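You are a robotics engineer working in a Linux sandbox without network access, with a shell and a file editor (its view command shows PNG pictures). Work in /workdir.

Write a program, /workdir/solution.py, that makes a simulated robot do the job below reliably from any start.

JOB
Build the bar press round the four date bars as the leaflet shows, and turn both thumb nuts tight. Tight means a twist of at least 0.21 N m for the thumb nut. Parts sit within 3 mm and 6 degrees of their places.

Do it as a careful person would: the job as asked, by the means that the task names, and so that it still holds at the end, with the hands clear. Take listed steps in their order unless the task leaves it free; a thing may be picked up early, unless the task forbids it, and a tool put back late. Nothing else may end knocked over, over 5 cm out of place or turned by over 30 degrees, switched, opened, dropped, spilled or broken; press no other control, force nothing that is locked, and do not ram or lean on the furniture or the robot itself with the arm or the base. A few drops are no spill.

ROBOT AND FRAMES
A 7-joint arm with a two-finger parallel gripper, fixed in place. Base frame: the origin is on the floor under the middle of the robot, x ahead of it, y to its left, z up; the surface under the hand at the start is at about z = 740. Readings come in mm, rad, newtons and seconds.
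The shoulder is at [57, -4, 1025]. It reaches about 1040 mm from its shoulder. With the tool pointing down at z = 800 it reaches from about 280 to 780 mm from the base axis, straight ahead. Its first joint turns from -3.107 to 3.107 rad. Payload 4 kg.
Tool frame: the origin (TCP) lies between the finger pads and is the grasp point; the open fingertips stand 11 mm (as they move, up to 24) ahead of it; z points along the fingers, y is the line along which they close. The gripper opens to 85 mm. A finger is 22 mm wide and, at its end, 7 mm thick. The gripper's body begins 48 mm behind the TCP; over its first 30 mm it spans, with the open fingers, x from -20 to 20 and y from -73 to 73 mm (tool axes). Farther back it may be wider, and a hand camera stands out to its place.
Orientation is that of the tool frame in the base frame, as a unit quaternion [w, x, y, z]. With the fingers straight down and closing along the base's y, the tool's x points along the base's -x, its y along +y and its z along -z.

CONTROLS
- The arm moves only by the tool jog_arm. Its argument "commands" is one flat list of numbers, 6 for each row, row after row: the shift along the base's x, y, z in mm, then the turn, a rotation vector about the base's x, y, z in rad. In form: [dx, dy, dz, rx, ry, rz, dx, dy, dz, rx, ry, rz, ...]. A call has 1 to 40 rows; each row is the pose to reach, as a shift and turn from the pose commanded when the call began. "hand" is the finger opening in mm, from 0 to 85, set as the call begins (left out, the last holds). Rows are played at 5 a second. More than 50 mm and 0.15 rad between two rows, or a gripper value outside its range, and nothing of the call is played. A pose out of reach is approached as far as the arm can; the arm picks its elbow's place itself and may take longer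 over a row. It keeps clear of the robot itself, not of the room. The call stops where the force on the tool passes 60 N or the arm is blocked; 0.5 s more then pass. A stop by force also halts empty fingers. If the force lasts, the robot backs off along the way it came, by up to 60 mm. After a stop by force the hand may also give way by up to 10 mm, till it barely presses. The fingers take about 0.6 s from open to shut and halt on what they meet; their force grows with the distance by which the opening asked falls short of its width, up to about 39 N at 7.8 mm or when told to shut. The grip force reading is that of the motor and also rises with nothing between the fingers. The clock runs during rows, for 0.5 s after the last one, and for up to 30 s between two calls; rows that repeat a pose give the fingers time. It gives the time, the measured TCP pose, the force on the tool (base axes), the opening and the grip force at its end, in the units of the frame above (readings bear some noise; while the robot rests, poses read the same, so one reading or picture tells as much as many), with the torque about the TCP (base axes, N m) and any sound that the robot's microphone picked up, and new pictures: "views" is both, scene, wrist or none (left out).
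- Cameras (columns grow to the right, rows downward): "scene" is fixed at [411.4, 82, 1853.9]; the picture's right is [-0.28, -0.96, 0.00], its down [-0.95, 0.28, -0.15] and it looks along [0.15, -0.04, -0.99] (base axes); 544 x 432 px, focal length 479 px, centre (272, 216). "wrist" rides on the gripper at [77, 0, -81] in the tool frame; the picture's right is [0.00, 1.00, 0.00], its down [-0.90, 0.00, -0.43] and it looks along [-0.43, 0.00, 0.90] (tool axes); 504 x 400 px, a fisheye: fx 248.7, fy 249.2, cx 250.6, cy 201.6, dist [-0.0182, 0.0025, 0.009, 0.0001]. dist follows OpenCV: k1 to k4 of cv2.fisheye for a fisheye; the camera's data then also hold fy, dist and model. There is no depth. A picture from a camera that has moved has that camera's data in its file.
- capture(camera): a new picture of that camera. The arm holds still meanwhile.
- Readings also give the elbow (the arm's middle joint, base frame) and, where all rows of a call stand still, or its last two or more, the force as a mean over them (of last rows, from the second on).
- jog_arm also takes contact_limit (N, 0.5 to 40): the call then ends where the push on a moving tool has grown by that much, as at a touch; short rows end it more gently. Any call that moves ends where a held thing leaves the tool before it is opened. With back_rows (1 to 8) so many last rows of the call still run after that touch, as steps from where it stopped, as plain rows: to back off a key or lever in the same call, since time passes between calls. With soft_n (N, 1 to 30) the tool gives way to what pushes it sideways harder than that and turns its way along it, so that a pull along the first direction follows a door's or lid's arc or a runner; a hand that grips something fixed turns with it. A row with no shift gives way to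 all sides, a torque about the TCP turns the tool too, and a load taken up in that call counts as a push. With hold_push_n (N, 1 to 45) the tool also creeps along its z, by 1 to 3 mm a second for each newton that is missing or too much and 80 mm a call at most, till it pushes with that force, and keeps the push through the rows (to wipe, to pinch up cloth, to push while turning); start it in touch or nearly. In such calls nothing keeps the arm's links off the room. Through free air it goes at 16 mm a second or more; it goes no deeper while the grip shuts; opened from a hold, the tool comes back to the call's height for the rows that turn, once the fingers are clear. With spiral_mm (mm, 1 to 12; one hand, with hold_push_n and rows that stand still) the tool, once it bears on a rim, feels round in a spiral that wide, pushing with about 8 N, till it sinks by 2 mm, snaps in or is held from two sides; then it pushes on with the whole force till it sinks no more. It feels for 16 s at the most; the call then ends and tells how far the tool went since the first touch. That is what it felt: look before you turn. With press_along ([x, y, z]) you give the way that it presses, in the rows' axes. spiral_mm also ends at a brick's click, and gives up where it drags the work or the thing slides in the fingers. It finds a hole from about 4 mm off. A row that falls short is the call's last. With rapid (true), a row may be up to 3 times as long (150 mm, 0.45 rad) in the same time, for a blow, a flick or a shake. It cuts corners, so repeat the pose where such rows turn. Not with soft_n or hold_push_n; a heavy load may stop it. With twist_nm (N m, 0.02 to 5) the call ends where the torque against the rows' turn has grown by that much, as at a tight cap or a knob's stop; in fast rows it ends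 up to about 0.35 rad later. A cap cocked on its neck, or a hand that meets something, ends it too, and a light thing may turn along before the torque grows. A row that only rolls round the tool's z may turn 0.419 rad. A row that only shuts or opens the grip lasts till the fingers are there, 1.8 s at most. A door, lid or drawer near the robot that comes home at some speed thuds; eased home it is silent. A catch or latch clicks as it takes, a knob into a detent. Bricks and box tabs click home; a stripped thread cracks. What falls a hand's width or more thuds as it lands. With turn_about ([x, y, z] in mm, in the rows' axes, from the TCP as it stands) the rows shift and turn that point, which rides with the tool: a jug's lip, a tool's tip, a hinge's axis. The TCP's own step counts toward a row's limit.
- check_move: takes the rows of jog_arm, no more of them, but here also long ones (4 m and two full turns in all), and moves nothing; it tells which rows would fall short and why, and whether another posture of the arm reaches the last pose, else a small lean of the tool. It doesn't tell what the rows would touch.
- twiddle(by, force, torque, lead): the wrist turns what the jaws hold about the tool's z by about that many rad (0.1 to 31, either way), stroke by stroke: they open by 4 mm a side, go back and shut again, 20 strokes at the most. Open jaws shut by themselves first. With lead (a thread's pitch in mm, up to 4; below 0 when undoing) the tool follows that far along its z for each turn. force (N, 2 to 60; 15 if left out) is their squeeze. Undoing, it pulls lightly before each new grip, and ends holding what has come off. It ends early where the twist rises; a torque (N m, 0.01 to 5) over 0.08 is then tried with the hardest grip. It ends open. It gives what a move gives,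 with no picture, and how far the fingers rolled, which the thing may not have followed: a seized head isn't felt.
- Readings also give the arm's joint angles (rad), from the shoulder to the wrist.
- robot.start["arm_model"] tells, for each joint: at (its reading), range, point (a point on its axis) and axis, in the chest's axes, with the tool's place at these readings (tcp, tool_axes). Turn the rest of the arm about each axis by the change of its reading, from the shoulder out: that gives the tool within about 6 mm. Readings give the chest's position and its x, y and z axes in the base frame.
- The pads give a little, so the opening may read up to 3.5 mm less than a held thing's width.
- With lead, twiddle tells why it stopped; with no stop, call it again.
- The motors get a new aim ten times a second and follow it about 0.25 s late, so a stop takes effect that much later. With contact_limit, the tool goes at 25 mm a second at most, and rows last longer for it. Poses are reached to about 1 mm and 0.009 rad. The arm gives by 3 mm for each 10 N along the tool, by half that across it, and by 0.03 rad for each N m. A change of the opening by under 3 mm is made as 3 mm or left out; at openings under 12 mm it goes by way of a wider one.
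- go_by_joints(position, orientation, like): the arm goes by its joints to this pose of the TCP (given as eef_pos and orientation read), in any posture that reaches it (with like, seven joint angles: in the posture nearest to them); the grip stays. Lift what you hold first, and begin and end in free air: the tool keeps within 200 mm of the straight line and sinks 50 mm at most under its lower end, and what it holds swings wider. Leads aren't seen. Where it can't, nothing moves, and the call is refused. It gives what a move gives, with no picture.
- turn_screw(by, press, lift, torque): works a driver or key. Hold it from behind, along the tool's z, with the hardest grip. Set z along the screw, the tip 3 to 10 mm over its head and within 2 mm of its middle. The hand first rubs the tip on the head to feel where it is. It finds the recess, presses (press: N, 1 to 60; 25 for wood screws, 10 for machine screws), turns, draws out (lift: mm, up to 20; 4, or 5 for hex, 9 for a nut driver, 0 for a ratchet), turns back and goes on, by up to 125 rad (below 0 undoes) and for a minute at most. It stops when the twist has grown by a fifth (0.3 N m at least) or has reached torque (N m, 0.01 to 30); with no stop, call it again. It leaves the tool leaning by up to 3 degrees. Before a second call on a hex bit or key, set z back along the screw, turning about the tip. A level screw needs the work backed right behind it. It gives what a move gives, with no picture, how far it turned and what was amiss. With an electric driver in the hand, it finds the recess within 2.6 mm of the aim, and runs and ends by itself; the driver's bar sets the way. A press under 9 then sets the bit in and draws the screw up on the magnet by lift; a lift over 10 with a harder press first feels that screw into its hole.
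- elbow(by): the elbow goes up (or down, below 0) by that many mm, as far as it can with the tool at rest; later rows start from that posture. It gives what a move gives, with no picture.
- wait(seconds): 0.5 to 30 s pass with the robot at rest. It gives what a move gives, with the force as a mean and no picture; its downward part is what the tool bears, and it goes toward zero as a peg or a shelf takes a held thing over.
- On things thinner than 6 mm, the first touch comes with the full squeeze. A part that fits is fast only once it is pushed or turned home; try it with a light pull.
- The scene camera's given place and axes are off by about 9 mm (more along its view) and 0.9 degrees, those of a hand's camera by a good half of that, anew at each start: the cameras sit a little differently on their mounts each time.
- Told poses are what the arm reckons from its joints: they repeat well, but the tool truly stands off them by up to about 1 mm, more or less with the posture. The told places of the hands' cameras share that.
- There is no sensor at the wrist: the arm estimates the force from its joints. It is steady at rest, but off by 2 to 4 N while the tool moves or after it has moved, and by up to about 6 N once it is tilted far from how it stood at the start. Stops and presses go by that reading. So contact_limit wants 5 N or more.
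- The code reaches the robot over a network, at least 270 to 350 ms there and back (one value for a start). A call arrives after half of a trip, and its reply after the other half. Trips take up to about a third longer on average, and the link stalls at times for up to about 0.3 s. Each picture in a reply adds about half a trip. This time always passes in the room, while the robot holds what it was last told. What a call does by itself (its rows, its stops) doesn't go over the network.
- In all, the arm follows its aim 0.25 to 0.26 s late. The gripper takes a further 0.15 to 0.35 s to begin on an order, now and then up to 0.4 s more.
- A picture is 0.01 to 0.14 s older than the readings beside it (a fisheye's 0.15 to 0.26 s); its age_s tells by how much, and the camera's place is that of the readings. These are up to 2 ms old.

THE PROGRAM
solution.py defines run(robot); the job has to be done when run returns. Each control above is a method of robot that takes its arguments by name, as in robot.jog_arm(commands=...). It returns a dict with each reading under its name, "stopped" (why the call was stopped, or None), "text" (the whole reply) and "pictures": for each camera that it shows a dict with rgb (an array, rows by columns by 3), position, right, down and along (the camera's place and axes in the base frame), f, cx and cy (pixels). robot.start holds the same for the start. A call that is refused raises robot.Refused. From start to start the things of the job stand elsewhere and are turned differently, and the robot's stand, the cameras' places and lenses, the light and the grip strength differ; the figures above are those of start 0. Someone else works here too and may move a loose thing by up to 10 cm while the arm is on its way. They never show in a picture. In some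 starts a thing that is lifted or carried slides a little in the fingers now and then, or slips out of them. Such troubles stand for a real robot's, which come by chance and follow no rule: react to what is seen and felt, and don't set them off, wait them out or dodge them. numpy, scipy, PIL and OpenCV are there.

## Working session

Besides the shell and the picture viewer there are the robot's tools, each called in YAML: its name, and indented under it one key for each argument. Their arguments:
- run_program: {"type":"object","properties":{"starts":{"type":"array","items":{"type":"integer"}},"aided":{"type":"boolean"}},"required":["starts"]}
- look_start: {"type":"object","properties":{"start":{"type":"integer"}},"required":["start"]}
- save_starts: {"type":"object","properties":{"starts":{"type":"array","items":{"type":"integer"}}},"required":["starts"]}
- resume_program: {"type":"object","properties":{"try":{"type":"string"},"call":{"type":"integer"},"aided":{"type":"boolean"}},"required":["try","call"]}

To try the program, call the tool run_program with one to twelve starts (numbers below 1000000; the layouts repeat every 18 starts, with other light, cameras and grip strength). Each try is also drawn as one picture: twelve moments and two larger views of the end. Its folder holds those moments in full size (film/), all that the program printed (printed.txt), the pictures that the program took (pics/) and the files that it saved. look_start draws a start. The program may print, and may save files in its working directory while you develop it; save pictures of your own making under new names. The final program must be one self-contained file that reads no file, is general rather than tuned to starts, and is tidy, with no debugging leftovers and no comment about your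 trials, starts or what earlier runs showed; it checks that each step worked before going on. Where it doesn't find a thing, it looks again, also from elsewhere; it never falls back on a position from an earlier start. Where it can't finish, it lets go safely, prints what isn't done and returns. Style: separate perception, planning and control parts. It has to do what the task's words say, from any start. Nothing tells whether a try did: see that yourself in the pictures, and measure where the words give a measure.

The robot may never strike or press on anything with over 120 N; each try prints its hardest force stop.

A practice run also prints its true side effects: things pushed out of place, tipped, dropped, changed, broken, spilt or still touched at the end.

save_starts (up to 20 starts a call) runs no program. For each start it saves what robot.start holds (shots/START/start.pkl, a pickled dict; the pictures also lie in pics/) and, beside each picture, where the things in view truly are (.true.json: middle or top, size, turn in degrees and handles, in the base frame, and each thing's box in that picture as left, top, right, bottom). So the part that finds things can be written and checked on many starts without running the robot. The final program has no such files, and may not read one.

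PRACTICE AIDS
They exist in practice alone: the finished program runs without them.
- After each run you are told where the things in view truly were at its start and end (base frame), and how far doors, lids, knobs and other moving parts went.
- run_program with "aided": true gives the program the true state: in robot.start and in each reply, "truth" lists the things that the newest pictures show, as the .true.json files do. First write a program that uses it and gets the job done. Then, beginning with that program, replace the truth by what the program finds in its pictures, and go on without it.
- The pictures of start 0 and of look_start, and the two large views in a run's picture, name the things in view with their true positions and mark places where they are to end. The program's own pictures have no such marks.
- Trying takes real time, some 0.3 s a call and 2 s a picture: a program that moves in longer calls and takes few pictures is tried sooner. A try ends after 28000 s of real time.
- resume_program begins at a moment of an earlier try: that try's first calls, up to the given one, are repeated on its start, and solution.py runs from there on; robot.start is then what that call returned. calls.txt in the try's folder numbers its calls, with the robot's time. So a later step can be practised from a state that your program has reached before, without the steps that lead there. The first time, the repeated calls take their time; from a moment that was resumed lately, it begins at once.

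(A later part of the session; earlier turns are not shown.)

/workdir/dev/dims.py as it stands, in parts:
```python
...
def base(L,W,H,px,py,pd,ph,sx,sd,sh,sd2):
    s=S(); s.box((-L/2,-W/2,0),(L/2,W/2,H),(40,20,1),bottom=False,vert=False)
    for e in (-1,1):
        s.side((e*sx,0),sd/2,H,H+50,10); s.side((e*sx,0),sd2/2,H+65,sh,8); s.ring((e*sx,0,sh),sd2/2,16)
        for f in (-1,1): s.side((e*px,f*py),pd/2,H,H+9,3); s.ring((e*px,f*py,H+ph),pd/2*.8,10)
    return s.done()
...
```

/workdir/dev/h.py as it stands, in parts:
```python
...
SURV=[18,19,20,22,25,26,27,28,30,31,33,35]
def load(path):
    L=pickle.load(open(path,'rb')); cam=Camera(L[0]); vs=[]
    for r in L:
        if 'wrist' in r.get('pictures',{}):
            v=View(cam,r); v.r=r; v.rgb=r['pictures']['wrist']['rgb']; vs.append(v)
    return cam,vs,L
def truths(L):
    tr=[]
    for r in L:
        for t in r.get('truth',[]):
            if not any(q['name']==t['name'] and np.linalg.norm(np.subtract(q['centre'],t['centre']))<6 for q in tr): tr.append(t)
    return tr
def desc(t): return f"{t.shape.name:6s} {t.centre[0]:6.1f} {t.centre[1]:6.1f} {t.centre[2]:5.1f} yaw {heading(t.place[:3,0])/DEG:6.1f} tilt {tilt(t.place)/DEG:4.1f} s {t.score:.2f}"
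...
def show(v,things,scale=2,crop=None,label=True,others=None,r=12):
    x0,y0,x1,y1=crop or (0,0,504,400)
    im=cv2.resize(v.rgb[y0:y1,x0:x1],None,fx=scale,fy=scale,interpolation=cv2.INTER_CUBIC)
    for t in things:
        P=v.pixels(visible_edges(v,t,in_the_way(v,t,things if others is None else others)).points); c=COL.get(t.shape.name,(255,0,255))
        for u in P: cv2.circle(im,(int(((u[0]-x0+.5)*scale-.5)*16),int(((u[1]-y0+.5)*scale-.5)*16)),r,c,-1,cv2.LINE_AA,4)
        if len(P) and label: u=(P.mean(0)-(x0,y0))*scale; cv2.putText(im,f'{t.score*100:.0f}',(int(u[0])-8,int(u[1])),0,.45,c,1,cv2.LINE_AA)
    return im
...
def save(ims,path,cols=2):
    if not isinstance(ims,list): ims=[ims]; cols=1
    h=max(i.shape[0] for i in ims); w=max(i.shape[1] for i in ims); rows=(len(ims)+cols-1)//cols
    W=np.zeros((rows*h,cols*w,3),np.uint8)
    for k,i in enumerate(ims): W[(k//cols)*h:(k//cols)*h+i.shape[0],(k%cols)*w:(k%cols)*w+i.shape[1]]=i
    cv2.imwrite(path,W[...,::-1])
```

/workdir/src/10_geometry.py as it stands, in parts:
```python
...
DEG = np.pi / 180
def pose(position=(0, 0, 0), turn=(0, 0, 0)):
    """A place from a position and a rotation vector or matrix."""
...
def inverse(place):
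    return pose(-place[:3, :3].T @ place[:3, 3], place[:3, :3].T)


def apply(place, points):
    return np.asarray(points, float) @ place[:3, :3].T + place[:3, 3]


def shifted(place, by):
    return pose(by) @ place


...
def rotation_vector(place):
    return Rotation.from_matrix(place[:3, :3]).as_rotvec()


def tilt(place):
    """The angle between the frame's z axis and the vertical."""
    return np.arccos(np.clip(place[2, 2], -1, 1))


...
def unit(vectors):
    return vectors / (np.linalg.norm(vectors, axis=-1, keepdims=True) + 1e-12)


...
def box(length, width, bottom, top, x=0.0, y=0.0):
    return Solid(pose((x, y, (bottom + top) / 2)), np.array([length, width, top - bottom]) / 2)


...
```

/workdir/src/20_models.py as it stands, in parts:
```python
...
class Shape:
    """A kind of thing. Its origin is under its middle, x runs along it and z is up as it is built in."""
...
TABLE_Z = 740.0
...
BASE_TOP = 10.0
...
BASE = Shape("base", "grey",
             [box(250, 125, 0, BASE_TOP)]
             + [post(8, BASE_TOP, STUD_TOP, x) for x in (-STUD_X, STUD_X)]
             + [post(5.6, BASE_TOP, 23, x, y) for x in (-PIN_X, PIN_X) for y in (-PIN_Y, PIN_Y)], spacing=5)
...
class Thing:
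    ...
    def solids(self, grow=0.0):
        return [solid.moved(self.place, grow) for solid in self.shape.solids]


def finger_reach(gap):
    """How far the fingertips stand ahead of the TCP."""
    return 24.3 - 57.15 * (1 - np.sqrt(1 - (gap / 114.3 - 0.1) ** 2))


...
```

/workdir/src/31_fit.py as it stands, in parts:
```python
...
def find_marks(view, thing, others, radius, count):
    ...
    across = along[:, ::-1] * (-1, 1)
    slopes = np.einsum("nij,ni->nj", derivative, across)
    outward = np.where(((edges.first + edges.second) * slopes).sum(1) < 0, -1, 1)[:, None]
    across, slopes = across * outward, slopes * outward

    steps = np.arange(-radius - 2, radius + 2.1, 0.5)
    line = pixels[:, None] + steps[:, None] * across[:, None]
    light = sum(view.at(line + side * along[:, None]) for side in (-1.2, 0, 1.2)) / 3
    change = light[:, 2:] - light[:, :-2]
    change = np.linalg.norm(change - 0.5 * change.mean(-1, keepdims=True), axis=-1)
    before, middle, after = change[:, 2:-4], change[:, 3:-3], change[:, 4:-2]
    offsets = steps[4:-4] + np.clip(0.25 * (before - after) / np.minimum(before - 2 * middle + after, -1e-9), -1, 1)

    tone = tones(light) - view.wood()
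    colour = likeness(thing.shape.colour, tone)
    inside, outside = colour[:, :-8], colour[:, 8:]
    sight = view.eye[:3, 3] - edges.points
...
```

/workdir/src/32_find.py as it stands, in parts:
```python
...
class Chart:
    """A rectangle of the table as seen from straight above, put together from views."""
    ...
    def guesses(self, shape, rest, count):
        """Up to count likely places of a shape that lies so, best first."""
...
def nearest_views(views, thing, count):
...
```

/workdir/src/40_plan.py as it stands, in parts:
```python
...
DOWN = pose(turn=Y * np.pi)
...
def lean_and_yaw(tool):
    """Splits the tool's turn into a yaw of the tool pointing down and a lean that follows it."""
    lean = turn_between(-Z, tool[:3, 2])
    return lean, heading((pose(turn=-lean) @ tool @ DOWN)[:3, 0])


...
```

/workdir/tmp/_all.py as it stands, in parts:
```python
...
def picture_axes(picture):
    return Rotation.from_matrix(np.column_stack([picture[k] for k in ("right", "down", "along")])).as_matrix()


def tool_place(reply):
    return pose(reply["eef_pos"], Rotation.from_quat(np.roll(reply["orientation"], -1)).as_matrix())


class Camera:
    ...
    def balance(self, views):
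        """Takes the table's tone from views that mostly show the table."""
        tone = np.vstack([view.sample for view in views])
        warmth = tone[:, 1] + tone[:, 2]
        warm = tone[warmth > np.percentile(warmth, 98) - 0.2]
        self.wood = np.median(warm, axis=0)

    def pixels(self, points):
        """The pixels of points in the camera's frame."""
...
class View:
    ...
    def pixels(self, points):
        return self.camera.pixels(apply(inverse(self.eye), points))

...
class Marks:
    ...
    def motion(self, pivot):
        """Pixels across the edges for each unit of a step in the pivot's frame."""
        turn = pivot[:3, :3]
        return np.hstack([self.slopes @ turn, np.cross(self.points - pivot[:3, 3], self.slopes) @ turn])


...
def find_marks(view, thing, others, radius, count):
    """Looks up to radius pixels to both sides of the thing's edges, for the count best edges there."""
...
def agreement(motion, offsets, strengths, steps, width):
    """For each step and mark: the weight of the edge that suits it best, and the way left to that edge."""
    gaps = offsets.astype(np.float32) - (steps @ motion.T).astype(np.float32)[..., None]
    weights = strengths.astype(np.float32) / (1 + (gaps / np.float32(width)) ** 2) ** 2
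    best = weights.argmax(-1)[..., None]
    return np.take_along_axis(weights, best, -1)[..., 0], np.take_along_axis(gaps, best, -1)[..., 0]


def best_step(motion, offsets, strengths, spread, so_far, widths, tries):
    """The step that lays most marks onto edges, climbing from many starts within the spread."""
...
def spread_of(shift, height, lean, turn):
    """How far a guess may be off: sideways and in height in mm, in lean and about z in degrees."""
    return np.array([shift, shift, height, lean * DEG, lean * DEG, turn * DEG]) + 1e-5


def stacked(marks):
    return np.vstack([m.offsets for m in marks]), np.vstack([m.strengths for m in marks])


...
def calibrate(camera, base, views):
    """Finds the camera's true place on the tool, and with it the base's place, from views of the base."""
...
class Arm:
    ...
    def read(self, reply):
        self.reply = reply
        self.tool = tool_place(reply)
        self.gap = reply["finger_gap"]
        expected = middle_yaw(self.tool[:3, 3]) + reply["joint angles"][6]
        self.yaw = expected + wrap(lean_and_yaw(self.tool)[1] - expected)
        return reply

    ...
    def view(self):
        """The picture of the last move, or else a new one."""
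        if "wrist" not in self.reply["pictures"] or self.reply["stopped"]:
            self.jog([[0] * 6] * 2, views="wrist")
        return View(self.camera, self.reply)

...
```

View /workdir/start0/pics/000_scene.png

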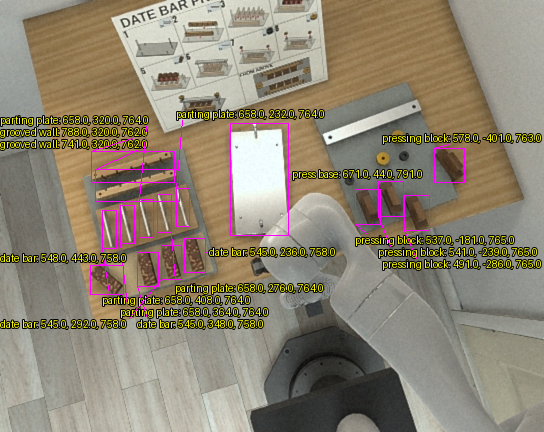

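```bash
cd /workdir/dev; cat > t6.py <<'E'
from h import *
for s in SURV:
    if s in (26,30,35): continue
    cam,vs,L=load(f'/workdir/runs/011_start{s}/log.pkl')
    cam.balance(vs[1:7]); ch=Chart(vs[1:7],(300,-700),(950,700))
    g=ch.guesses(BASE,pose(Z*TABLE_Z),1)
    b=calibrate(cam,g[0],vs[7:])
    t=[q for q in truths(L) if 'base' in q['name']][0]
    print(s,len(vs)-7,desc(b),t['centre'],t['size'],cam.told_mount[:3,3],cam.mount[:3,3],rotation_vector(inverse(cam.told_mount)@cam.mount)/DEG,round(cam.lens['f'],1))
E
python3 t6.py; cat k1.py k2.py | head -70
```

```text
18 7 base    671.3   44.3 790.8 yaw  167.2 tilt  0.0 s 0.89 [671.0, 44.0, 791.0] [250.0, 125.0, 102.0] [ 75.64  -0.04 -81.25] [ 82.79   0.79 -85.16] [ 0.51  0.11 -0.02] 248.7
19 7 base    672.1   34.6 791.4 yaw  158.5 tilt  0.0 s 0.91 [672.0, 34.0, 791.0] [250.0, 125.0, 102.0] [ 77.1   -0.89 -81.5 ] [ 79.84  -1.22 -80.29] [0.3  0.12 0.  ] 248.7
20 7 base    468.6   93.7 790.0 yaw   29.2 tilt  0.0 s 0.81 [468.0, 94.0, 791.0] [250.0, 125.0, 102.0] [ 77.94   0.2  -81.56] [ 81.61   5.36 -77.47] [-0.04 -0.06  0.56] 248.7
22 7 base    530.6    0.3 791.2 yaw    9.8 tilt  0.0 s 0.82 [530.0, 0.0, 791.0] [250.0, 125.0, 102.0] [ 77.   -1.3 -81.5] [ 73.43   4.03 -82.57] [0.05 0.14 0.03] 248.7
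25 7 base    508.8   76.9 790.8 yaw   79.4 tilt  0.0 s 0.91 [509.0, 77.0, 791.0] [250.0, 125.0, 102.0] [ 77.84   0.14 -81.56] [ 73.22  -4.35 -77.04] [0.1  0.18 0.53] 248.7
27 7 base    635.4   19.6 790.5 yaw  170.4 tilt  0.0 s 0.80 [636.0, 20.0, 791.0] [250.0, 125.0, 102.0] [ 78.2   -0.76 -80.5 ] [ 69.71   2.77 -86.51] [-0.1  -0.17 -0.18] 248.7
28 7 base    646.4  129.0 791.3 yaw    2.9 tilt  0.0 s 0.85 [646.0, 128.0, 791.0] [250.0, 125.0, 102.0] [ 77.14  -1.09 -81.55] [ 71.28  -2.27 -76.67] [ 0.14 -0.18 -0.04] 248.7
31 7 base    572.5   35.4 790.9 yaw  161.5 tilt  0.0 s 0.86 [572.0, 36.0, 791.0] [250.0, 125.0, 102.0] [ 77.4   -0.54 -81.3 ] [ 77.23  -3.11 -83.51] [-0.29  0.19  0.16] 248.7
33 7 base    540.5  -61.8 790.4 yaw  110.5 tilt  0.0 s 0.89 [540.0, -62.0, 791.0] [250.0, 125.0, 102.0] [ 77.34  -0.5  -81.75] [ 69.23   7.45 -76.6 ] [ 0.32 -0.43 -0.01] 248.7
import sys; sys.path.insert(0,'dev')
from dv import *
np.set_printoptions(suppress=True,linewidth=200,precision=2)
S=[18,19,20,22,25,26,27,28,30,31,33,35]
out={}
for s in S:
    vs,M,L=load(f'runs/011_start{s}/log.pkl')
    for v in vs: v.tool[:3,3]=v.r['eef_pos']
    tr={}
    for r in L[:16]:
        for t in r.get('truth',[]):
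            k=(t['name'],)+tuple(np.round(np.array(t['centre'][:2])/12).astype(int))
            if not any(q['name']==t['name'] and np.linalg.norm(np.subtract(q['centre'],t['centre']))<6 for q in tr.values()): tr[k]=t
    b=[t for t in tr.values() if 'base' in t['name']][0]
    print(s,len(tr),end=' ')
    M2,B=calib(vs[7:10]+([] if s in (26,30,35) else vs[10:])+[vs[4]],M,b,freesize=False)
    out[s]=(M2,B,list(tr.values()))
pickle.dump(out,open('dev/k1.pkl','wb'))
print(vs[3].p['right'],vs[3].p['position'],M)
for t in out[28][2]: print({k:v for k,v in t.items() if k!='box'})
import sys; sys.path.insert(0,'dev')
from dv import *
np.set_printoptions(suppress=True,linewidth=200,precision=2)
out=pickle.load(open('dev/k1.pkl','rb'))
def feat(rgb):
    l=np.log(rgb.astype(np.float32)+8); return np.stack([l.mean(-1),l[...,0]-l[...,1],l[...,1]-l[...,2]],-1)
allc={}
ims=[]
for s,(M2,B,tr) in out.items():
    vs,M,L=load(f'runs/011_start{s}/log.pkl')
    for v in vs: v.tool[:3,3]=v.r['eef_pos']
    refs=[]
    for v in vs[1:10]:
        f=feat(cv2.GaussianBlur(v.rgb,(0,0),.8)); v.f=f
        g=f[:225].reshape(-1,3); w=(g[:,2]>.22)&(g[:,1]>.12)&(g[:,0]>4.2); v.ref=np.median(g[w],0); refs.append(v.ref)
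    refs=np.array(refs); print(s,refs[:,0],np.median(refs,0),refs.std(0)[1:])
    for t in tr:
        if t['tilt']>3: continue
        sz=t['size']; n=t['name']
        if 'block' in n: sz=[18,44,34]
        g=np.stack(np.meshgrid(np.linspace(-1,1,9)*max(sz[0]/2-3,0),np.linspace(-1,1,9)*max(sz[1]/2-5,0),[0]),-1).reshape(-1,3)
        T=flat(*t['centre'][:2],750 if 'base' in n else t['foot_top_z'][1],np.radians(t['yaw']))
        for v in vs[1:10]:
            uv=v.proj(ap(inv(v.tool@M2)@T,g)); ok=(uv[:,0]>30)&(uv[:,0]<474)&(uv[:,1]>5)&(uv[:,1]<225)
            if ok.all():
                u=uv.round().astype(int); allc.setdefault(n,[]).append(v.f[u[:,1],u[:,0]]-v.ref)
    v=vs[4]; allc.setdefault('all',[]).append((v.f[:260]-v.ref).reshape(-1,3)[::7]); v=vs[3]; allc['all'].append((v.f[60:260,60:400]-v.ref).reshape(-1,3)[::2])
for n,c in allc.items():
    c=np.vstack(c); print(n,len(c),np.percentile(c,[5,50,95],axis=0).T.tolist().__repr__()[:0],*np.percentile(c,[5,50,95],axis=0).T)
c=np.vstack(allc['all'])
def hist(c,i,j,ri,rj):
    h=np.histogram2d(c[:,j],c[:,i],bins=150,range=[rj,ri])[0][::-1]; h=np.log1p(h); return cv2.resize((h/h.max()*255).astype(np.uint8),None,fx=4,fy=4,interpolation=0)
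P=[]
for i,j,ri,rj in ((1,2,(-.5,.5),(-.7,.8)),(1,0,(-.5,.5),(-2,1)),(2,0,(-.7,.8),(-2,1))):
    im=np.dstack([hist(c,i,j,ri,rj)]*3)
    for n,col in (('date bar',(255,0,0)),('pressing block',(0,255,0)),('grooved wall',(0,128,255)),('parting plate',(255,255,0))):
        q=np.vstack(allc[n]); q=q[np.random.default_rng(0).choice(len(q),500)]
        for p in q: cv2.circle(im,(int((p[i]-ri[0])/(ri[1]-ri[0])*600),int((rj[1]-p[j])/(rj[1]-rj[0])*600)),1,col,-1)
    P.append(im)
save(P,'tmp/a.png',3)
```

```bash
cd /workdir/dev; cat > t7.py <<'E'
from h import *
cam,vs,L=load('/workdir/runs/012_start4/log.pkl')
for v in vs[:30]:
    p=v.r['pictures']['wrist']; m=inverse(tool_place(v.r))@pose(p['position'],picture_axes(p))
    print(v.r['n'],m[:3,3],rotation_vector(inverse(cam.told_mount)@m)/DEG,v.r['eef_pos'],p['position'],p.get('age_s'),round(lean_and_yaw(v.tool)[1]/DEG), round(tilt(v.tool@DOWN)/DEG))
print({k:v for k,v in p.items() if k!='rgb'})
E
python3 t7.py
```

```text
0 [ 78.1  -0.4 -81.5] [0. 0. 0.] [390.1, -243.6, 1128.6] [ 312.  -244.  1210.1] 0.236 0 0
2 [ 75.66   0.11 -81.35] [-0.1   0.03  0.01] [412.0, 119.6, 978.5] [ 487.5  119.  1060. ] 0.243 -180 0
3 [ 75.68   0.37 -81.3 ] [-0.08 -0.04 -0.02] [411.7, 379.7, 978.6] [ 487.7  379.5 1059.6] 0.224 180 0
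4 [ 75.79   0.16 -81.55] [-0.1  -0.03 -0.  ] [612.2, 359.4, 978.2] [ 687.5  359.4 1060.2] 0.234 180 0
5 [ 75.7    0.33 -81.4 ] [-0.06 -0.01  0.05] [641.6, 119.0, 979.1] [ 717.3  118.5 1060.5] 0.215 -180 0
6 [ 75.7    0.32 -81.6 ] [-0.07 -0.01  0.05] [641.2, -119.9, 978.0] [ 716.9 -120.4 1059.6] 0.238 -180 0
7 [ 76.06   0.26 -81.35] [-0.16 -0.07 -0.05] [612.1, -340.8, 979.3] [ 688.  -340.9 1060.8] 0.229 -180 0
8 [ 75.84   0.32 -81.25] [-0.06 -0.06  0.03] [412.5, -340.1, 978.0] [ 488.5 -340.1 1059.1] 0.242 180 0
9 [ 75.94   0.27 -81.35] [-0.07 -0.03 -0.07] [411.6, -120.2, 979.0] [ 487.7 -120.3 1060.2] 0.223 180 0
10 [ 77.61   0.57 -80.89] [-0.05 -0.06 -0.01] [591.0, 64.3, 880.8] [563.7  33.6 985.1] 0.227 50 22
11 [ 76.88   1.19 -80.99] [-0.1   0.02  0.04] [532.0, 11.5, 895.3] [561.  -71.3 964.4] 0.219 110 8
12 [ 76.49   0.64 -81.69] [-0.08  0.02  0.03] [467.3, 56.9, 881.0] [489.1  37.3 989. ] 0.243 140 28
13 [ 75.96   0.09 -81.54] [-0.18 -0.04  0.07] [495.5, -0.1, 922.0] [ 564.     0.1 1009.9] 0.214 -180 5
14 [ 76.    -0.57 -81.53] [-0.07 -0.13 -0.03] [467.6, -58.5, 881.2] [489.3 -39.7 988.9] 0.239 -140 28
15 [ 76.49  -0.61 -81.11] [-0.06 -0.09 -0.01] [531.9, -12.8, 894.9] [561.3  69.1 964.6] 0.23 -110 8
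16 [ 77.49  -0.9  -81.27] [ 0.02 -0.15  0.01] [591.4, -65.0, 880.7] [564.  -34.  985.1] 0.222 -50 22
17 [ 76.37  -1.02 -81.82] [ 0.05 -0.08  0.05] [628.5, 306.3, 878.4] [627.7 382.9 960. ] 0.239 -90 0
18 [ 76.65  -1.17 -81.57] [-0.04 -0.14 -0.  ] [749.2, 304.6, 884.3] [732.7 374.2 970.4] 0.219 -90 11
20 [ 76.6   -1.15 -81.3 ] [ 0.04 -0.09  0.07] [688.9, 319.8, 814.0] [689.7 396.4 895.3] 0.231 -90 1
25 [ 76.19   0.07 -81.51] [-0.12 -0.01  0.08] [538.8, -47.0, 891.4] [613.9 -32.9 972.7] 0.223 -170 1
26 [ 75.66  -0.09 -81.46] [-0.06 -0.07 -0.07] [538.7, -45.6, 805.4] [613.  -32.1 887. ] 0.233 -170 0
32 [ 75.75  -0.08 -81.48] [-0.04 -0.08  0.02] [539.5, -46.3, 801.7] [614.2 -32.6 883. ] 0.225 -170 0
34 [ 76.11   0.4  -81.37] [-0.09 -0.05  0.04] [539.3, -45.8, 806.4] [614.  -33.2 888.1] 0.245 -170 0
40 [ 75.98  -0.   -81.39] [-0.07 -0.01  0.05] [539.5, -45.7, 803.5] [614.1 -31.9 885. ] 0.237 -170 0
42 [ 76.04   0.33 -81.31] [-0.14 -0.03 -0.  ] [539.2, -45.8, 805.9] [613.9 -32.7 887.4] 0.224 -169 0
48 [ 75.66   0.33 -81.24] [-0.08 -0.1  -0.04] [540.1, -45.3, 803.8] [614.9 -31.7 884.7] 0.243 -170 0
50 [ 75.78  -0.08 -81.35] [-0.13 -0.09 -0.01] [539.6, -46.5, 806.6] [614.  -33.  888.1] 0.22 -170 0
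56 [ 75.82  -0.24 -81.37] [-0.11 -0.08  0.05] [539.3, -46.3, 803.2] [614.  -32.3 884.4] 0.245 -170 0
58 [ 75.99  -0.04 -81.27] [-0.18 -0.04  0.07] [539.4, -45.5, 805.7] [614.4 -32.8 886.9] 0.233 -170 1
64 [ 75.87   0.15 -81.09] [-0.19 -0.06 -0.01] [539.7, -46.2, 794.1] [615.  -32.7 874.6] 0.229 -170 1
{'position': array([615. , -32.7, 874.6]), 'right': array([ 0.18, -0.98, -0.  ]), 'down': array([-0.88, -0.17,  0.44]), 'along': array([-0.43, -0.08, -0.9 ]), 'f': 248.7, 'cx': 250.6, 'cy': 201.6, 'fy': 249.2, 'dist': array([-0.02,  0.  ,  0.01,  0.  ]), 'model': 'fisheye', 'age_s': 0.229}
```

```bash
cd /workdir/dev; cat > t8.py <<'E'
from h import *
def bundle(cam,base,views,free,shape):
    # params: base(6) mount(6) f, bias px, size x, size y, cx, cy
    spread=np.array([5,5,free.get('z',1e-3),free.get('t',1e-6),free.get('t',1e-6),.03, 5,5,8,.01,.01,.01, free.get('f',1e-7),free.get('b',1e-5),free.get('s',1e-7),free.get('s',1e-7),free.get('c',1e-5),free.get('c',1e-5)])
    marks=[find_marks(v,Thing(shape,base.place),[],3,2) for v in views]
    rows=[]
    for m,v in zip(marks,views):
        px=v.pixels(m.points); 
        d=np.stack([v.pixels(m.points+0.1*a)-px for a in (X,Y,Z)],-1)/0.1
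        across=unit(np.einsum('nij,nj->ni',np.linalg.pinv(d.transpose(0,2,1)),m.slopes))
        loc=apply(inverse(base.place),m.points); sl=m.slopes@base.place[:3,:3]
        rows.append(np.column_stack([m.motion(base.place),-m.motion(v.eye),((px-(cam.lens['cx'],cam.lens['cy']))*across).sum(1),np.ones(len(px)),sl[:,0]*loc[:,0]/125,sl[:,1]*loc[:,1]/62.5,across]))
    A=np.vstack(rows); off,st=stacked(marks); spread=spread*4
    s=best_step(A,off,st,spread,np.zeros(len(spread)),(2,1,1,.7,.7),1)
    w,g=agreement(A,off,st,s[None],1.0)
    return s,np.sqrt((w*g**2).sum()/w.sum())
plate = Shape("p", BASE.colour, BASE.solids[:1]); plate.edges = plate.edges[plate.edges.points[:, 2] > BASE_TOP - 0.1]
D=[]
for s in [4]+SURV:
    if s in (26,30,35): continue
    cam,vs,L=load(f'/workdir/runs/011_start{s}/log.pkl' if s!=4 else '/workdir/runs/012_start4/log.pkl')
    sv,cv=(vs[1:7],vs[7:]) if s!=4 else (vs[1:9],vs[9:16])
    cam.balance(sv); ch=Chart(sv,(300,-700),(950,700))
    b=calibrate(cam,ch.guesses(BASE,pose(Z*TABLE_Z),1)[0],cv)
    off=np.mean([np.array(v.r['eef_pos'])-(v.r['pictures']['wrist']['position']-v.tool[:3,:3]@[77,0,-81.3]) for v in vs[:16]],0)
    print(s,'eef-cam',off)
    for name,free,sh,views in (('z',dict(z=5),plate,cv),('zf',dict(z=5,f=.02),plate,cv),('zfbs',dict(z=5,f=.02,b=1,s=1),plate,cv),('full',dict(z=5,f=.02,b=1,s=1),BASE,cv+nearest_views(sv,b,3))):
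        st,rms=bundle(cam,b,views,free,sh)
        print('   ',name.ljust(5),f'basez {b.place[2,3]+st[2]:.2f} mount',(cam.mount@pose(st[6:9]))[:3,3],f'f {st[12]*100:.2f}% bias {st[13]:.2f} size',st[14:16],f'rms {rms:.2f}')
E
python3 t8.py
```

```text
4 eef-cam [ 1.22  0.2  -0.13]
    z     basez 741.57 mount [ 71.4   -0.82 -89.84] f 0.00% bias -0.00 size [ 0. -0.] rms 0.41
    zf    basez 741.05 mount [ 72.32  -1.44 -97.48] f 2.91% bias -0.00 size [ 0. -0.] rms 0.40
    zfbs  basez 742.17 mount [ 70.98  -1.06 -84.08] f 1.57% bias -1.35 size [-3.43 -1.6 ] rms 0.34
    full  basez 740.68 mount [ 72.48  -2.19 -88.64] f 0.71% bias -0.33 size [-0.22 -0.65] rms 0.45
18 eef-cam [-0.97  0.04 -0.04]
    z     basez 739.68 mount [ 82.78   0.75 -85.05] f -0.00% bias -0.00 size [ 0. -0.] rms 0.30
    zf    basez 739.70 mount [ 82.73   0.77 -84.82] f -0.11% bias -0.00 size [ 0. -0.] rms 0.30
    zfbs  basez 739.69 mount [ 81.79   0.62 -81.65] f -0.45% bias 0.15 size [-1.56 -1.  ] rms 0.28
    full  basez 739.68 mount [ 82.68   0.16 -83.4 ] f 0.00% bias -0.26 size [-0.52 -0.34] rms 0.40
19 eef-cam [ 0.48  0.85 -0.05]
    z     basez 740.49 mount [ 79.87  -1.15 -80.36] f 0.00% bias -0.00 size [ 0. -0.] rms 0.27
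    zf    basez 740.45 mount [ 79.97  -1.16 -80.72] f 0.17% bias -0.00 size [ 0. -0.] rms 0.27
    zfbs  basez 740.73 mount [ 79.72  -1.37 -79.47] f 0.00% bias -0.47 size [-0.05 -0.03] rms 0.26
    full  basez 740.36 mount [ 79.71  -1.99 -79.11] f 0.07% bias -0.22 size [-0.4 -0.3] rms 0.37
20 eef-cam [ 0.84  0.01 -0.11]
    z     basez 738.52 mount [ 81.58   5.29 -76.92] f 0.00% bias -0.00 size [ 0. -0.] rms 0.40
    zf    basez 738.62 mount [ 83.56   5.38 -84.25] f 3.03% bias -0.00 size [ 0. -0.] rms 0.36
    zfbs  basez 738.79 mount [ 81.23   4.95 -76.75] f -0.24% bias 0.62 size [-0.24 -1.  ] rms 0.28
    full  basez 739.08 mount [ 82.24   4.94 -78.68] f 0.47% bias -0.16 size [ 0.63 -0.17] rms 0.39
22 eef-cam [-0.1   1.07  0.09]
    z     basez 740.07 mount [ 73.57   4.08 -82.37] f 0.00% bias -0.00 size [ 0. -0.] rms 0.39
    zf    basez 739.92 mount [ 74.31   3.31 -86.98] f 1.96% bias -0.00 size [ 0. -0.] rms 0.37
    zfbs  basez 740.15 mount [ 73.33   3.29 -80.28] f 0.07% bias 0.84 size [-2.11 -1.94] rms 0.32
    full  basez 740.58 mount [ 73.68   3.24 -82.33] f 0.17% bias -0.23 size [ 0.02 -0.46] rms 0.40
25 eef-cam [ 0.87 -0.21 -0.1 ]
    z     basez 739.79 mount [ 73.22  -4.39 -77.03] f 0.00% bias -0.00 size [ 0. -0.] rms 0.26
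    zf    basez 739.56 mount [ 73.54  -4.38 -78.34] f 0.69% bias -0.00 size [ 0. -0.] rms 0.25
    zfbs  basez 740.06 mount [ 74.09  -4.41 -80.25] f 2.28% bias -1.53 size [0.26 0.7 ] rms 0.24
    full  basez 739.61 mount [ 73.7   -3.6  -76.86] f 0.26% bias -0.35 size [0.15 0.09] rms 0.38
27 eef-cam [-1.22  0.53  0.53]
    z     basez 739.40 mount [ 69.33   2.88 -86.49] f 0.00% bias -0.00 size [ 0. -0.] rms 0.41
    zf    basez 739.41 mount [ 69.65   2.95 -87.96] f 0.62% bias -0.00 size [ 0. -0.] rms 0.41
    zfbs  basez 738.44 mount [ 69.92   3.42 -80.6 ] f 1.41% bias 1.85 size [-7.02 -4.67] rms 0.36
    full  basez 739.65 mount [ 70.87   3.52 -86.06] f 0.08% bias -0.24 size [ 0.08 -0.43] rms 0.46
28 eef-cam [ 0.48  1.3  -0.16]
    z     basez 740.28 mount [ 71.04  -2.17 -76.85] f 0.00% bias -0.00 size [ 0. -0.] rms 0.38
    zf    basez 740.01 mount [ 72.19  -2.2  -79.65] f 1.48% bias -0.00 size [ 0. -0.] rms 0.37
    zfbs  basez 740.50 mount [ 71.76  -2.47 -76.13] f 0.56% bias -0.60 size [-0.23 -0.33] rms 0.31
    full  basez 740.45 mount [ 71.74  -2.6  -75.29] f -0.02% bias -0.26 size [-0.19 -0.42] rms 0.40
31 eef-cam [ 0.7   0.77 -0.09]
    z     basez 740.05 mount [ 77.36  -3.03 -83.59] f -0.00% bias -0.00 size [ 0. -0.] rms 0.36
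    zf    basez 740.07 mount [ 77.33  -3.03 -83.51] f -0.04% bias -0.00 size [ 0. -0.] rms 0.36
    zfbs  basez 740.22 mount [ 77.83  -3.45 -84.28] f 1.87% bias -1.84 size [-0.3   0.47] rms 0.34
    full  basez 739.34 mount [ 76.34  -2.59 -81.27] f 0.16% bias -0.28 size [-0.76 -0.48] rms 0.43
33 eef-cam [ 0.58  0.47 -0.13]
    z     basez 739.29 mount [ 69.07   7.6  -76.47] f 0.00% bias -0.00 size [ 0. -0.] rms 0.31
    zf    basez 739.12 mount [ 69.25   7.57 -77.18] f 0.38% bias -0.00 size [ 0. -0.] rms 0.31
    zfbs  basez 739.40 mount [ 68.89   7.38 -74.73] f -0.34% bias 0.13 size [-0.61 -0.64] rms 0.29
    full  basez 739.20 mount [ 69.78   6.98 -75.49] f -0.01% bias -0.34 size [ 0.09 -0.08] rms 0.38
```

```bash
cd /workdir/dev; cat > t9.py <<'E'
from h import *
ims=[]
for s,k in ((25,9),(19,10)):
    cam,vs,L=load(f'/workdir/runs/011_start{s}/log.pkl')
    sv,cv=(vs[1:7],vs[7:])
    cam.balance(sv); ch=Chart(sv,(300,-700),(950,700))
    b=calibrate(cam,ch.guesses(BASE,pose(Z*TABLE_Z),1)[0],cv)
    v=vs[k]; gap=v.r['finger_gap']; print(gap)
    F=Shape('f','black',[box(22,7.6,finger_reach(gap)-38,finger_reach(gap),y=sd*(gap/2+3.8)) for sd in (-1,1)],spacing=2)
    v.hand=[]
    ims.append(show(v,[Thing(F,v.tool)],3,(60,200,440,400),False,r=10))
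save(ims,'/workdir/tmp/a.png',1)
E
python3 t9.py
```

```text
85.1
85.0
```

View /workdir/tmp/a.png

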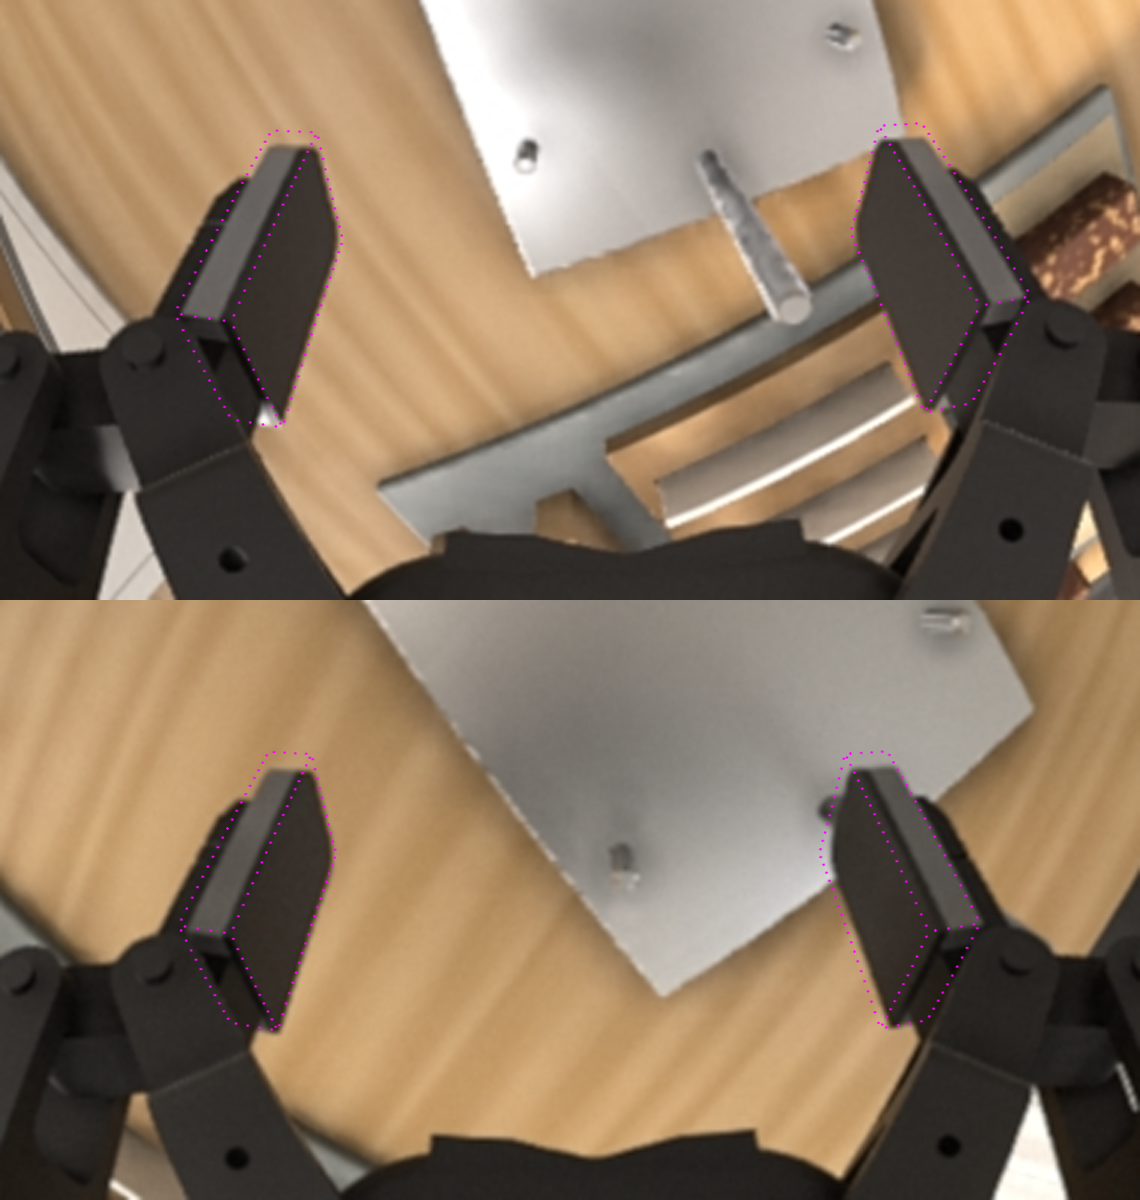

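```bash
cd /workdir/dev; cat > t10.py <<'E'
from h import *
def calib2(camera, base, views):
    spread = np.concatenate([spread_of(8, 0.01, 0, 2), spread_of(5, 5, 0.5, 0.5)])
    plate = Shape("p", BASE.colour, BASE.solids[:1]); plate.edges = plate.edges[plate.edges.points[:, 2] > BASE_TOP - 0.1]
    total = np.zeros(12); place = base.place; camera.mount=camera.told_mount
    for shape,radius, widths, tries in ((plate,24, (10, 6, 4), 300), (plate,10, (4, 3, 2), 1), (BASE,4, (2, 1), 1), (BASE,2, (1,), 1)):
        marks = [find_marks(view, Thing(shape, place), [], radius, 2 + radius // 5) for view in views]
        motion = np.vstack([np.hstack([m.motion(place), -m.motion(view.eye)]) for m, view in zip(marks, views)])
        off,st=stacked(marks)
        step = best_step(motion, off+0.27,st, spread, total, widths, tries)
        total = total + step
        place = base.place @ pose(total[:3], total[3:6])
        camera.mount = camera.told_mount @ pose(total[6:9], total[9:])
    return Thing(BASE, place)
D=[]
for s in [4]+SURV:
    if s in (26,30,35): continue
    cam,vs,L=load(f'/workdir/runs/011_start{s}/log.pkl' if s!=4 else '/workdir/runs/012_start4/log.pkl')
    sv,cv=(vs[1:7],vs[7:]) if s!=4 else (vs[1:9],vs[9:16])
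    cam.balance(sv); ch=Chart(sv,(300,-700),(950,700))
    g=ch.guesses(BASE,pose(Z*TABLE_Z),1)[0]
    b=calib2(cam,g,cv+nearest_views(sv,g,3))
    views=cv+sv; gap=np.mean([v.r['finger_gap'] for v in views])
    # finger params: half width, inner, thick, tip, back ; mount shift 3
    P=np.array([11,42.5,7.0,8.5,-29.]); m0=cam.mount.copy(); sh=np.zeros(3)
    for radius,widths in ((10,(5,3,2)),(4,(2,1)),(2,(1,.7))):
        F=Shape('f','black',[box(2*P[0],P[2],P[4],P[3],y=sd*(P[1]+P[2]/2)) for sd in (-1,1)],spacing=1.5)
        rows=[];marks=[]
        for v in views:
            v.hand=[]; m=find_marks(v,Thing(F,v.tool),[],radius,3); marks.append(m)
            loc=apply(inverse(v.tool),m.points); sl=m.slopes@v.tool[:3,:3]; sy=np.sign(loc[:,1])
            rows.append(np.column_stack([sl[:,0]*loc[:,0]/P[0],sl[:,1]*sy,sl[:,1]*sy*(abs(loc[:,1])-P[1])/P[2],sl[:,2]*(loc[:,2]-P[4])/(P[3]-P[4]),sl[:,2]*(P[3]-loc[:,2])/(P[3]-P[4]),-sl]))
        A=np.vstack(rows); off,st=stacked(marks)
        step=best_step(A,off,st,np.array([1,1,1,3,3,2,2,1e-4]),np.r_[np.zeros(5),sh],widths,300 if radius>5 else 1)
        P+=step[:5]; sh+=step[5:]; cam.mount=shifted(m0,sh)
    w,gp=agreement(A,off,st,step[None],1.0)
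    print(s,desc(b),m0[:3,3],'gap %.2f'%gap,P,sh,'%.2f %.2f'%(w.mean(),np.sqrt((w*gp**2).sum()/w.sum())))
    D.append(show(views[2],[Thing(F,views[2].tool)],3,(90,220,410,360),False,r=10))
save(D[:6],'/workdir/tmp/a.png',2)
E
python3 t10.py
```

```text
4 base    529.8    0.2 791.0 yaw   10.2 tilt  0.0 s 0.00 [ 72.07  -2.63 -87.15] gap 85.10 [ 12.18  42.78   8.2   10.67 -29.14] [-0.86 -0.27 -0.  ] 0.40 0.27
18 base    671.4   44.3 791.0 yaw  166.9 tilt  0.0 s 0.00 [ 83.08   0.2  -84.56] gap 85.10 [ 12.4   42.81   8.72  11.42 -26.23] [-0.9  -0.22 -0.  ] 0.38 0.24
19 base    672.2   34.5 791.0 yaw  158.4 tilt  0.0 s 0.00 [ 79.55  -2.14 -79.21] gap 85.00 [ 10.92  42.3   10.45  10.17 -27.  ] [-0.64 -0.21 -0.  ] 0.43 0.23
20 base    468.6   93.6 791.0 yaw   29.5 tilt  0.0 s 0.00 [ 81.97   4.89 -77.59] gap 85.30 [ 12.4   42.88   8.48  11.51 -26.13] [-0.85 -0.37 -0.  ] 0.36 0.31
22 base    530.6    0.2 791.0 yaw   10.2 tilt  0.0 s 0.00 [ 73.46   3.28 -81.66] gap 85.00 [ 12.25  42.88   8.21  11.25 -26.48] [-0.99 -0.14 -0.  ] 0.40 0.30
25 base    508.9   76.9 791.0 yaw   79.2 tilt  0.0 s 0.00 [ 73.8   -3.59 -76.49] gap 85.10 [ 10.96  42.47  10.14  10.43 -26.88] [-0.67 -0.23 -0.  ] 0.41 0.28
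27 base    635.6   19.6 791.0 yaw  170.5 tilt  0.0 s 0.00 [ 70.93   3.54 -85.99] gap 85.20 [ 12.14  42.71   8.22  10.64 -29.04] [-0.49 -0.84 -0.  ] 0.35 0.30
28 base    646.4  128.9 791.0 yaw    2.6 tilt  0.0 s 0.00 [ 71.86  -2.55 -75.42] gap 85.20 [ 10.84  42.08  10.02  10.6  -26.49] [-0.65 -0.32 -0.  ] 0.44 0.28
31 base    572.5   35.2 791.0 yaw  161.6 tilt  0.0 s 0.00 [ 76.9   -2.55 -82.82] gap 85.30 [ 12.28  42.87   8.41  10.49 -27.25] [-0.81 -0.53 -0.  ] 0.39 0.29
33 base    540.7  -61.9 791.0 yaw  110.6 tilt  0.0 s 0.00 [ 70.31   7.01 -76.39] gap 85.30 [ 10.93  42.29   9.64  10.3  -26.92] [-0.46 -0.09 -0.  ] 0.44 0.31
```

View /workdir/tmp/a.png

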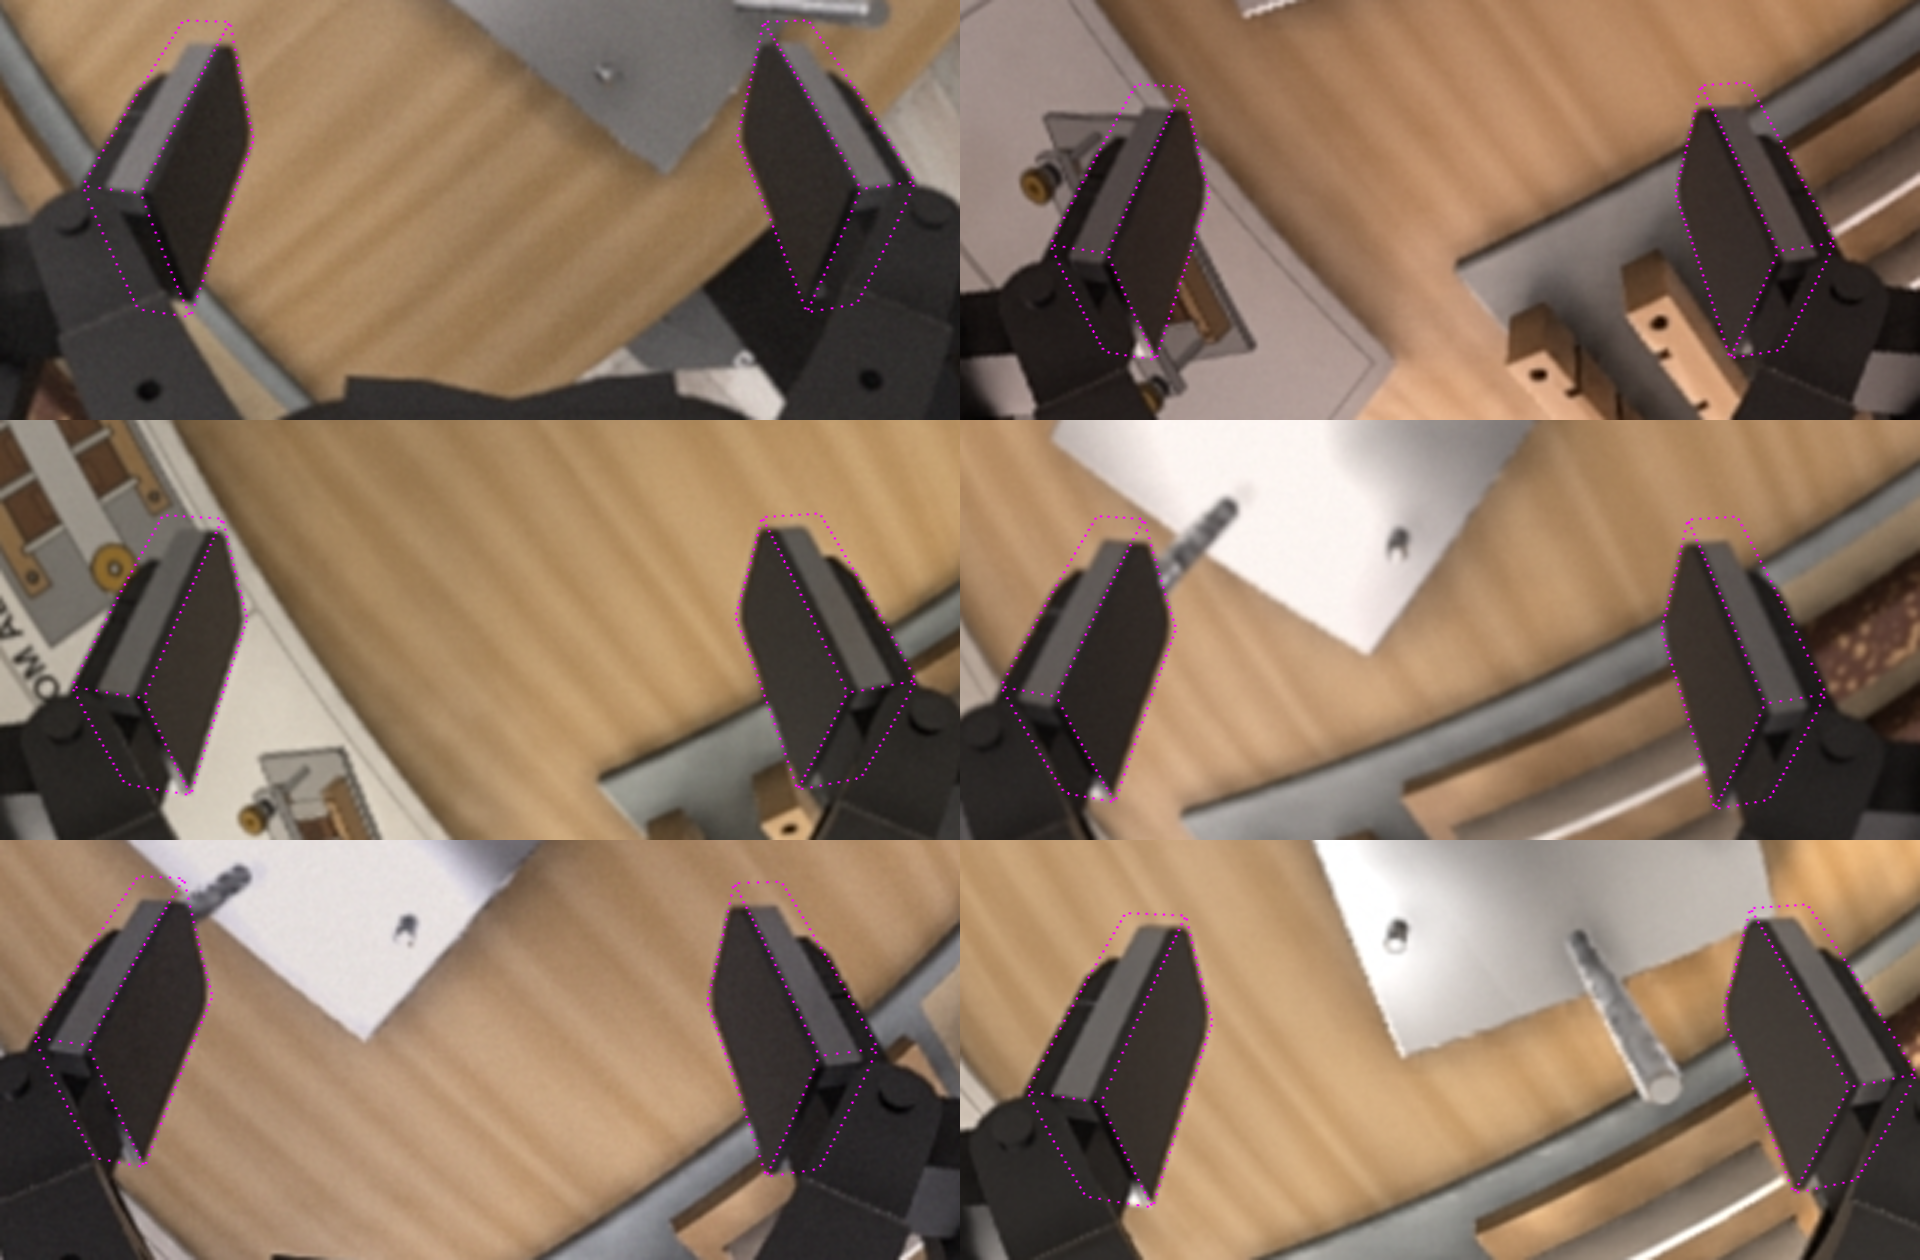

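```bash
cd /workdir/dev; python3 - <<'E'
import re
s=open('t8.py').read()
head=s[:s.index('D=[]')]
open('t11.py','w').write(head+'''
R={}
for s in [4]+SURV:
    if s in (26,30,35): continue
    cam,vs,L=load(f'/workdir/runs/011_start{s}/log.pkl' if s!=4 else '/workdir/runs/012_start4/log.pkl')
    sv,cv=(vs[1:7],vs[7:]) if s!=4 else (vs[1:9],vs[9:16])
    cam.balance(sv); ch=Chart(sv,(300,-700),(950,700))
    b=calibrate(cam,ch.guesses(BASE,pose(Z*TABLE_Z),1)[0],cv)
    for g in (1,.7,.45):
        _all.GAM=g
        st,rms=bundle(cam,b,cv+nearest_views(sv,b,3),dict(z=5,b=1,s=1),BASE)
        R.setdefault(g,[]).append([b.place[2,3]+st[2]-740,st[13],*st[14:16],rms])
for g in R: print(g,np.mean(R[g],0),np.std(R[g],0))
''')
E
sed -i 's/    change = light\[:, 2:\] - light\[:, :-2\]/    change = light[:, 2:] ** GAM - light[:, :-2] ** GAM/' ../src/31_fit.py; echo "GAM=1" >> ../src/31_fit.py; python3 t11.py; sed -i 's/    change = light\[:, 2:\] \*\* GAM - light\[:, :-2\] \*\* GAM/    change = light[:, 2:] - light[:, :-2]/; /^GAM=1/d' ../src/31_fit.py; grep -n GAM ../src/*
```

```text
Traceback (most recent call last):
  File "/workdir/dev/t11.py", line 27, in <module>
    _all.GAM=g
    ^^^^
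NameError: name '_all' is not defined. Did you mean: 'all'?
```

```bash
cd /workdir/dev; sed -i '1a import _all' t11.py
sed -i 's/    change = light\[:, 2:\] - light\[:, :-2\]/    change = light[:, 2:] ** GAM - light[:, :-2] ** GAM/' ../src/31_fit.py; echo "GAM=1" >> ../src/31_fit.py; python3 t11.py; sed -i 's/    change = light\[:, 2:\] \*\* GAM - light\[:, :-2\] \*\* GAM/    change = light[:, 2:] - light[:, :-2]/; /^GAM=1/d' ../src/31_fit.py; grep -n GAM ../src/*
```

```text
1 [-0.04 -0.26 -0.24 -0.41  0.41] [0.64 0.06 0.29 0.19 0.03]
0.7 [ 0.1  -0.29 -0.1  -0.26  0.4 ] [0.64 0.05 0.26 0.17 0.02]
0.45 [ 0.19 -0.33  0.05 -0.1   0.4 ] [0.64 0.07 0.25 0.16 0.02]
```

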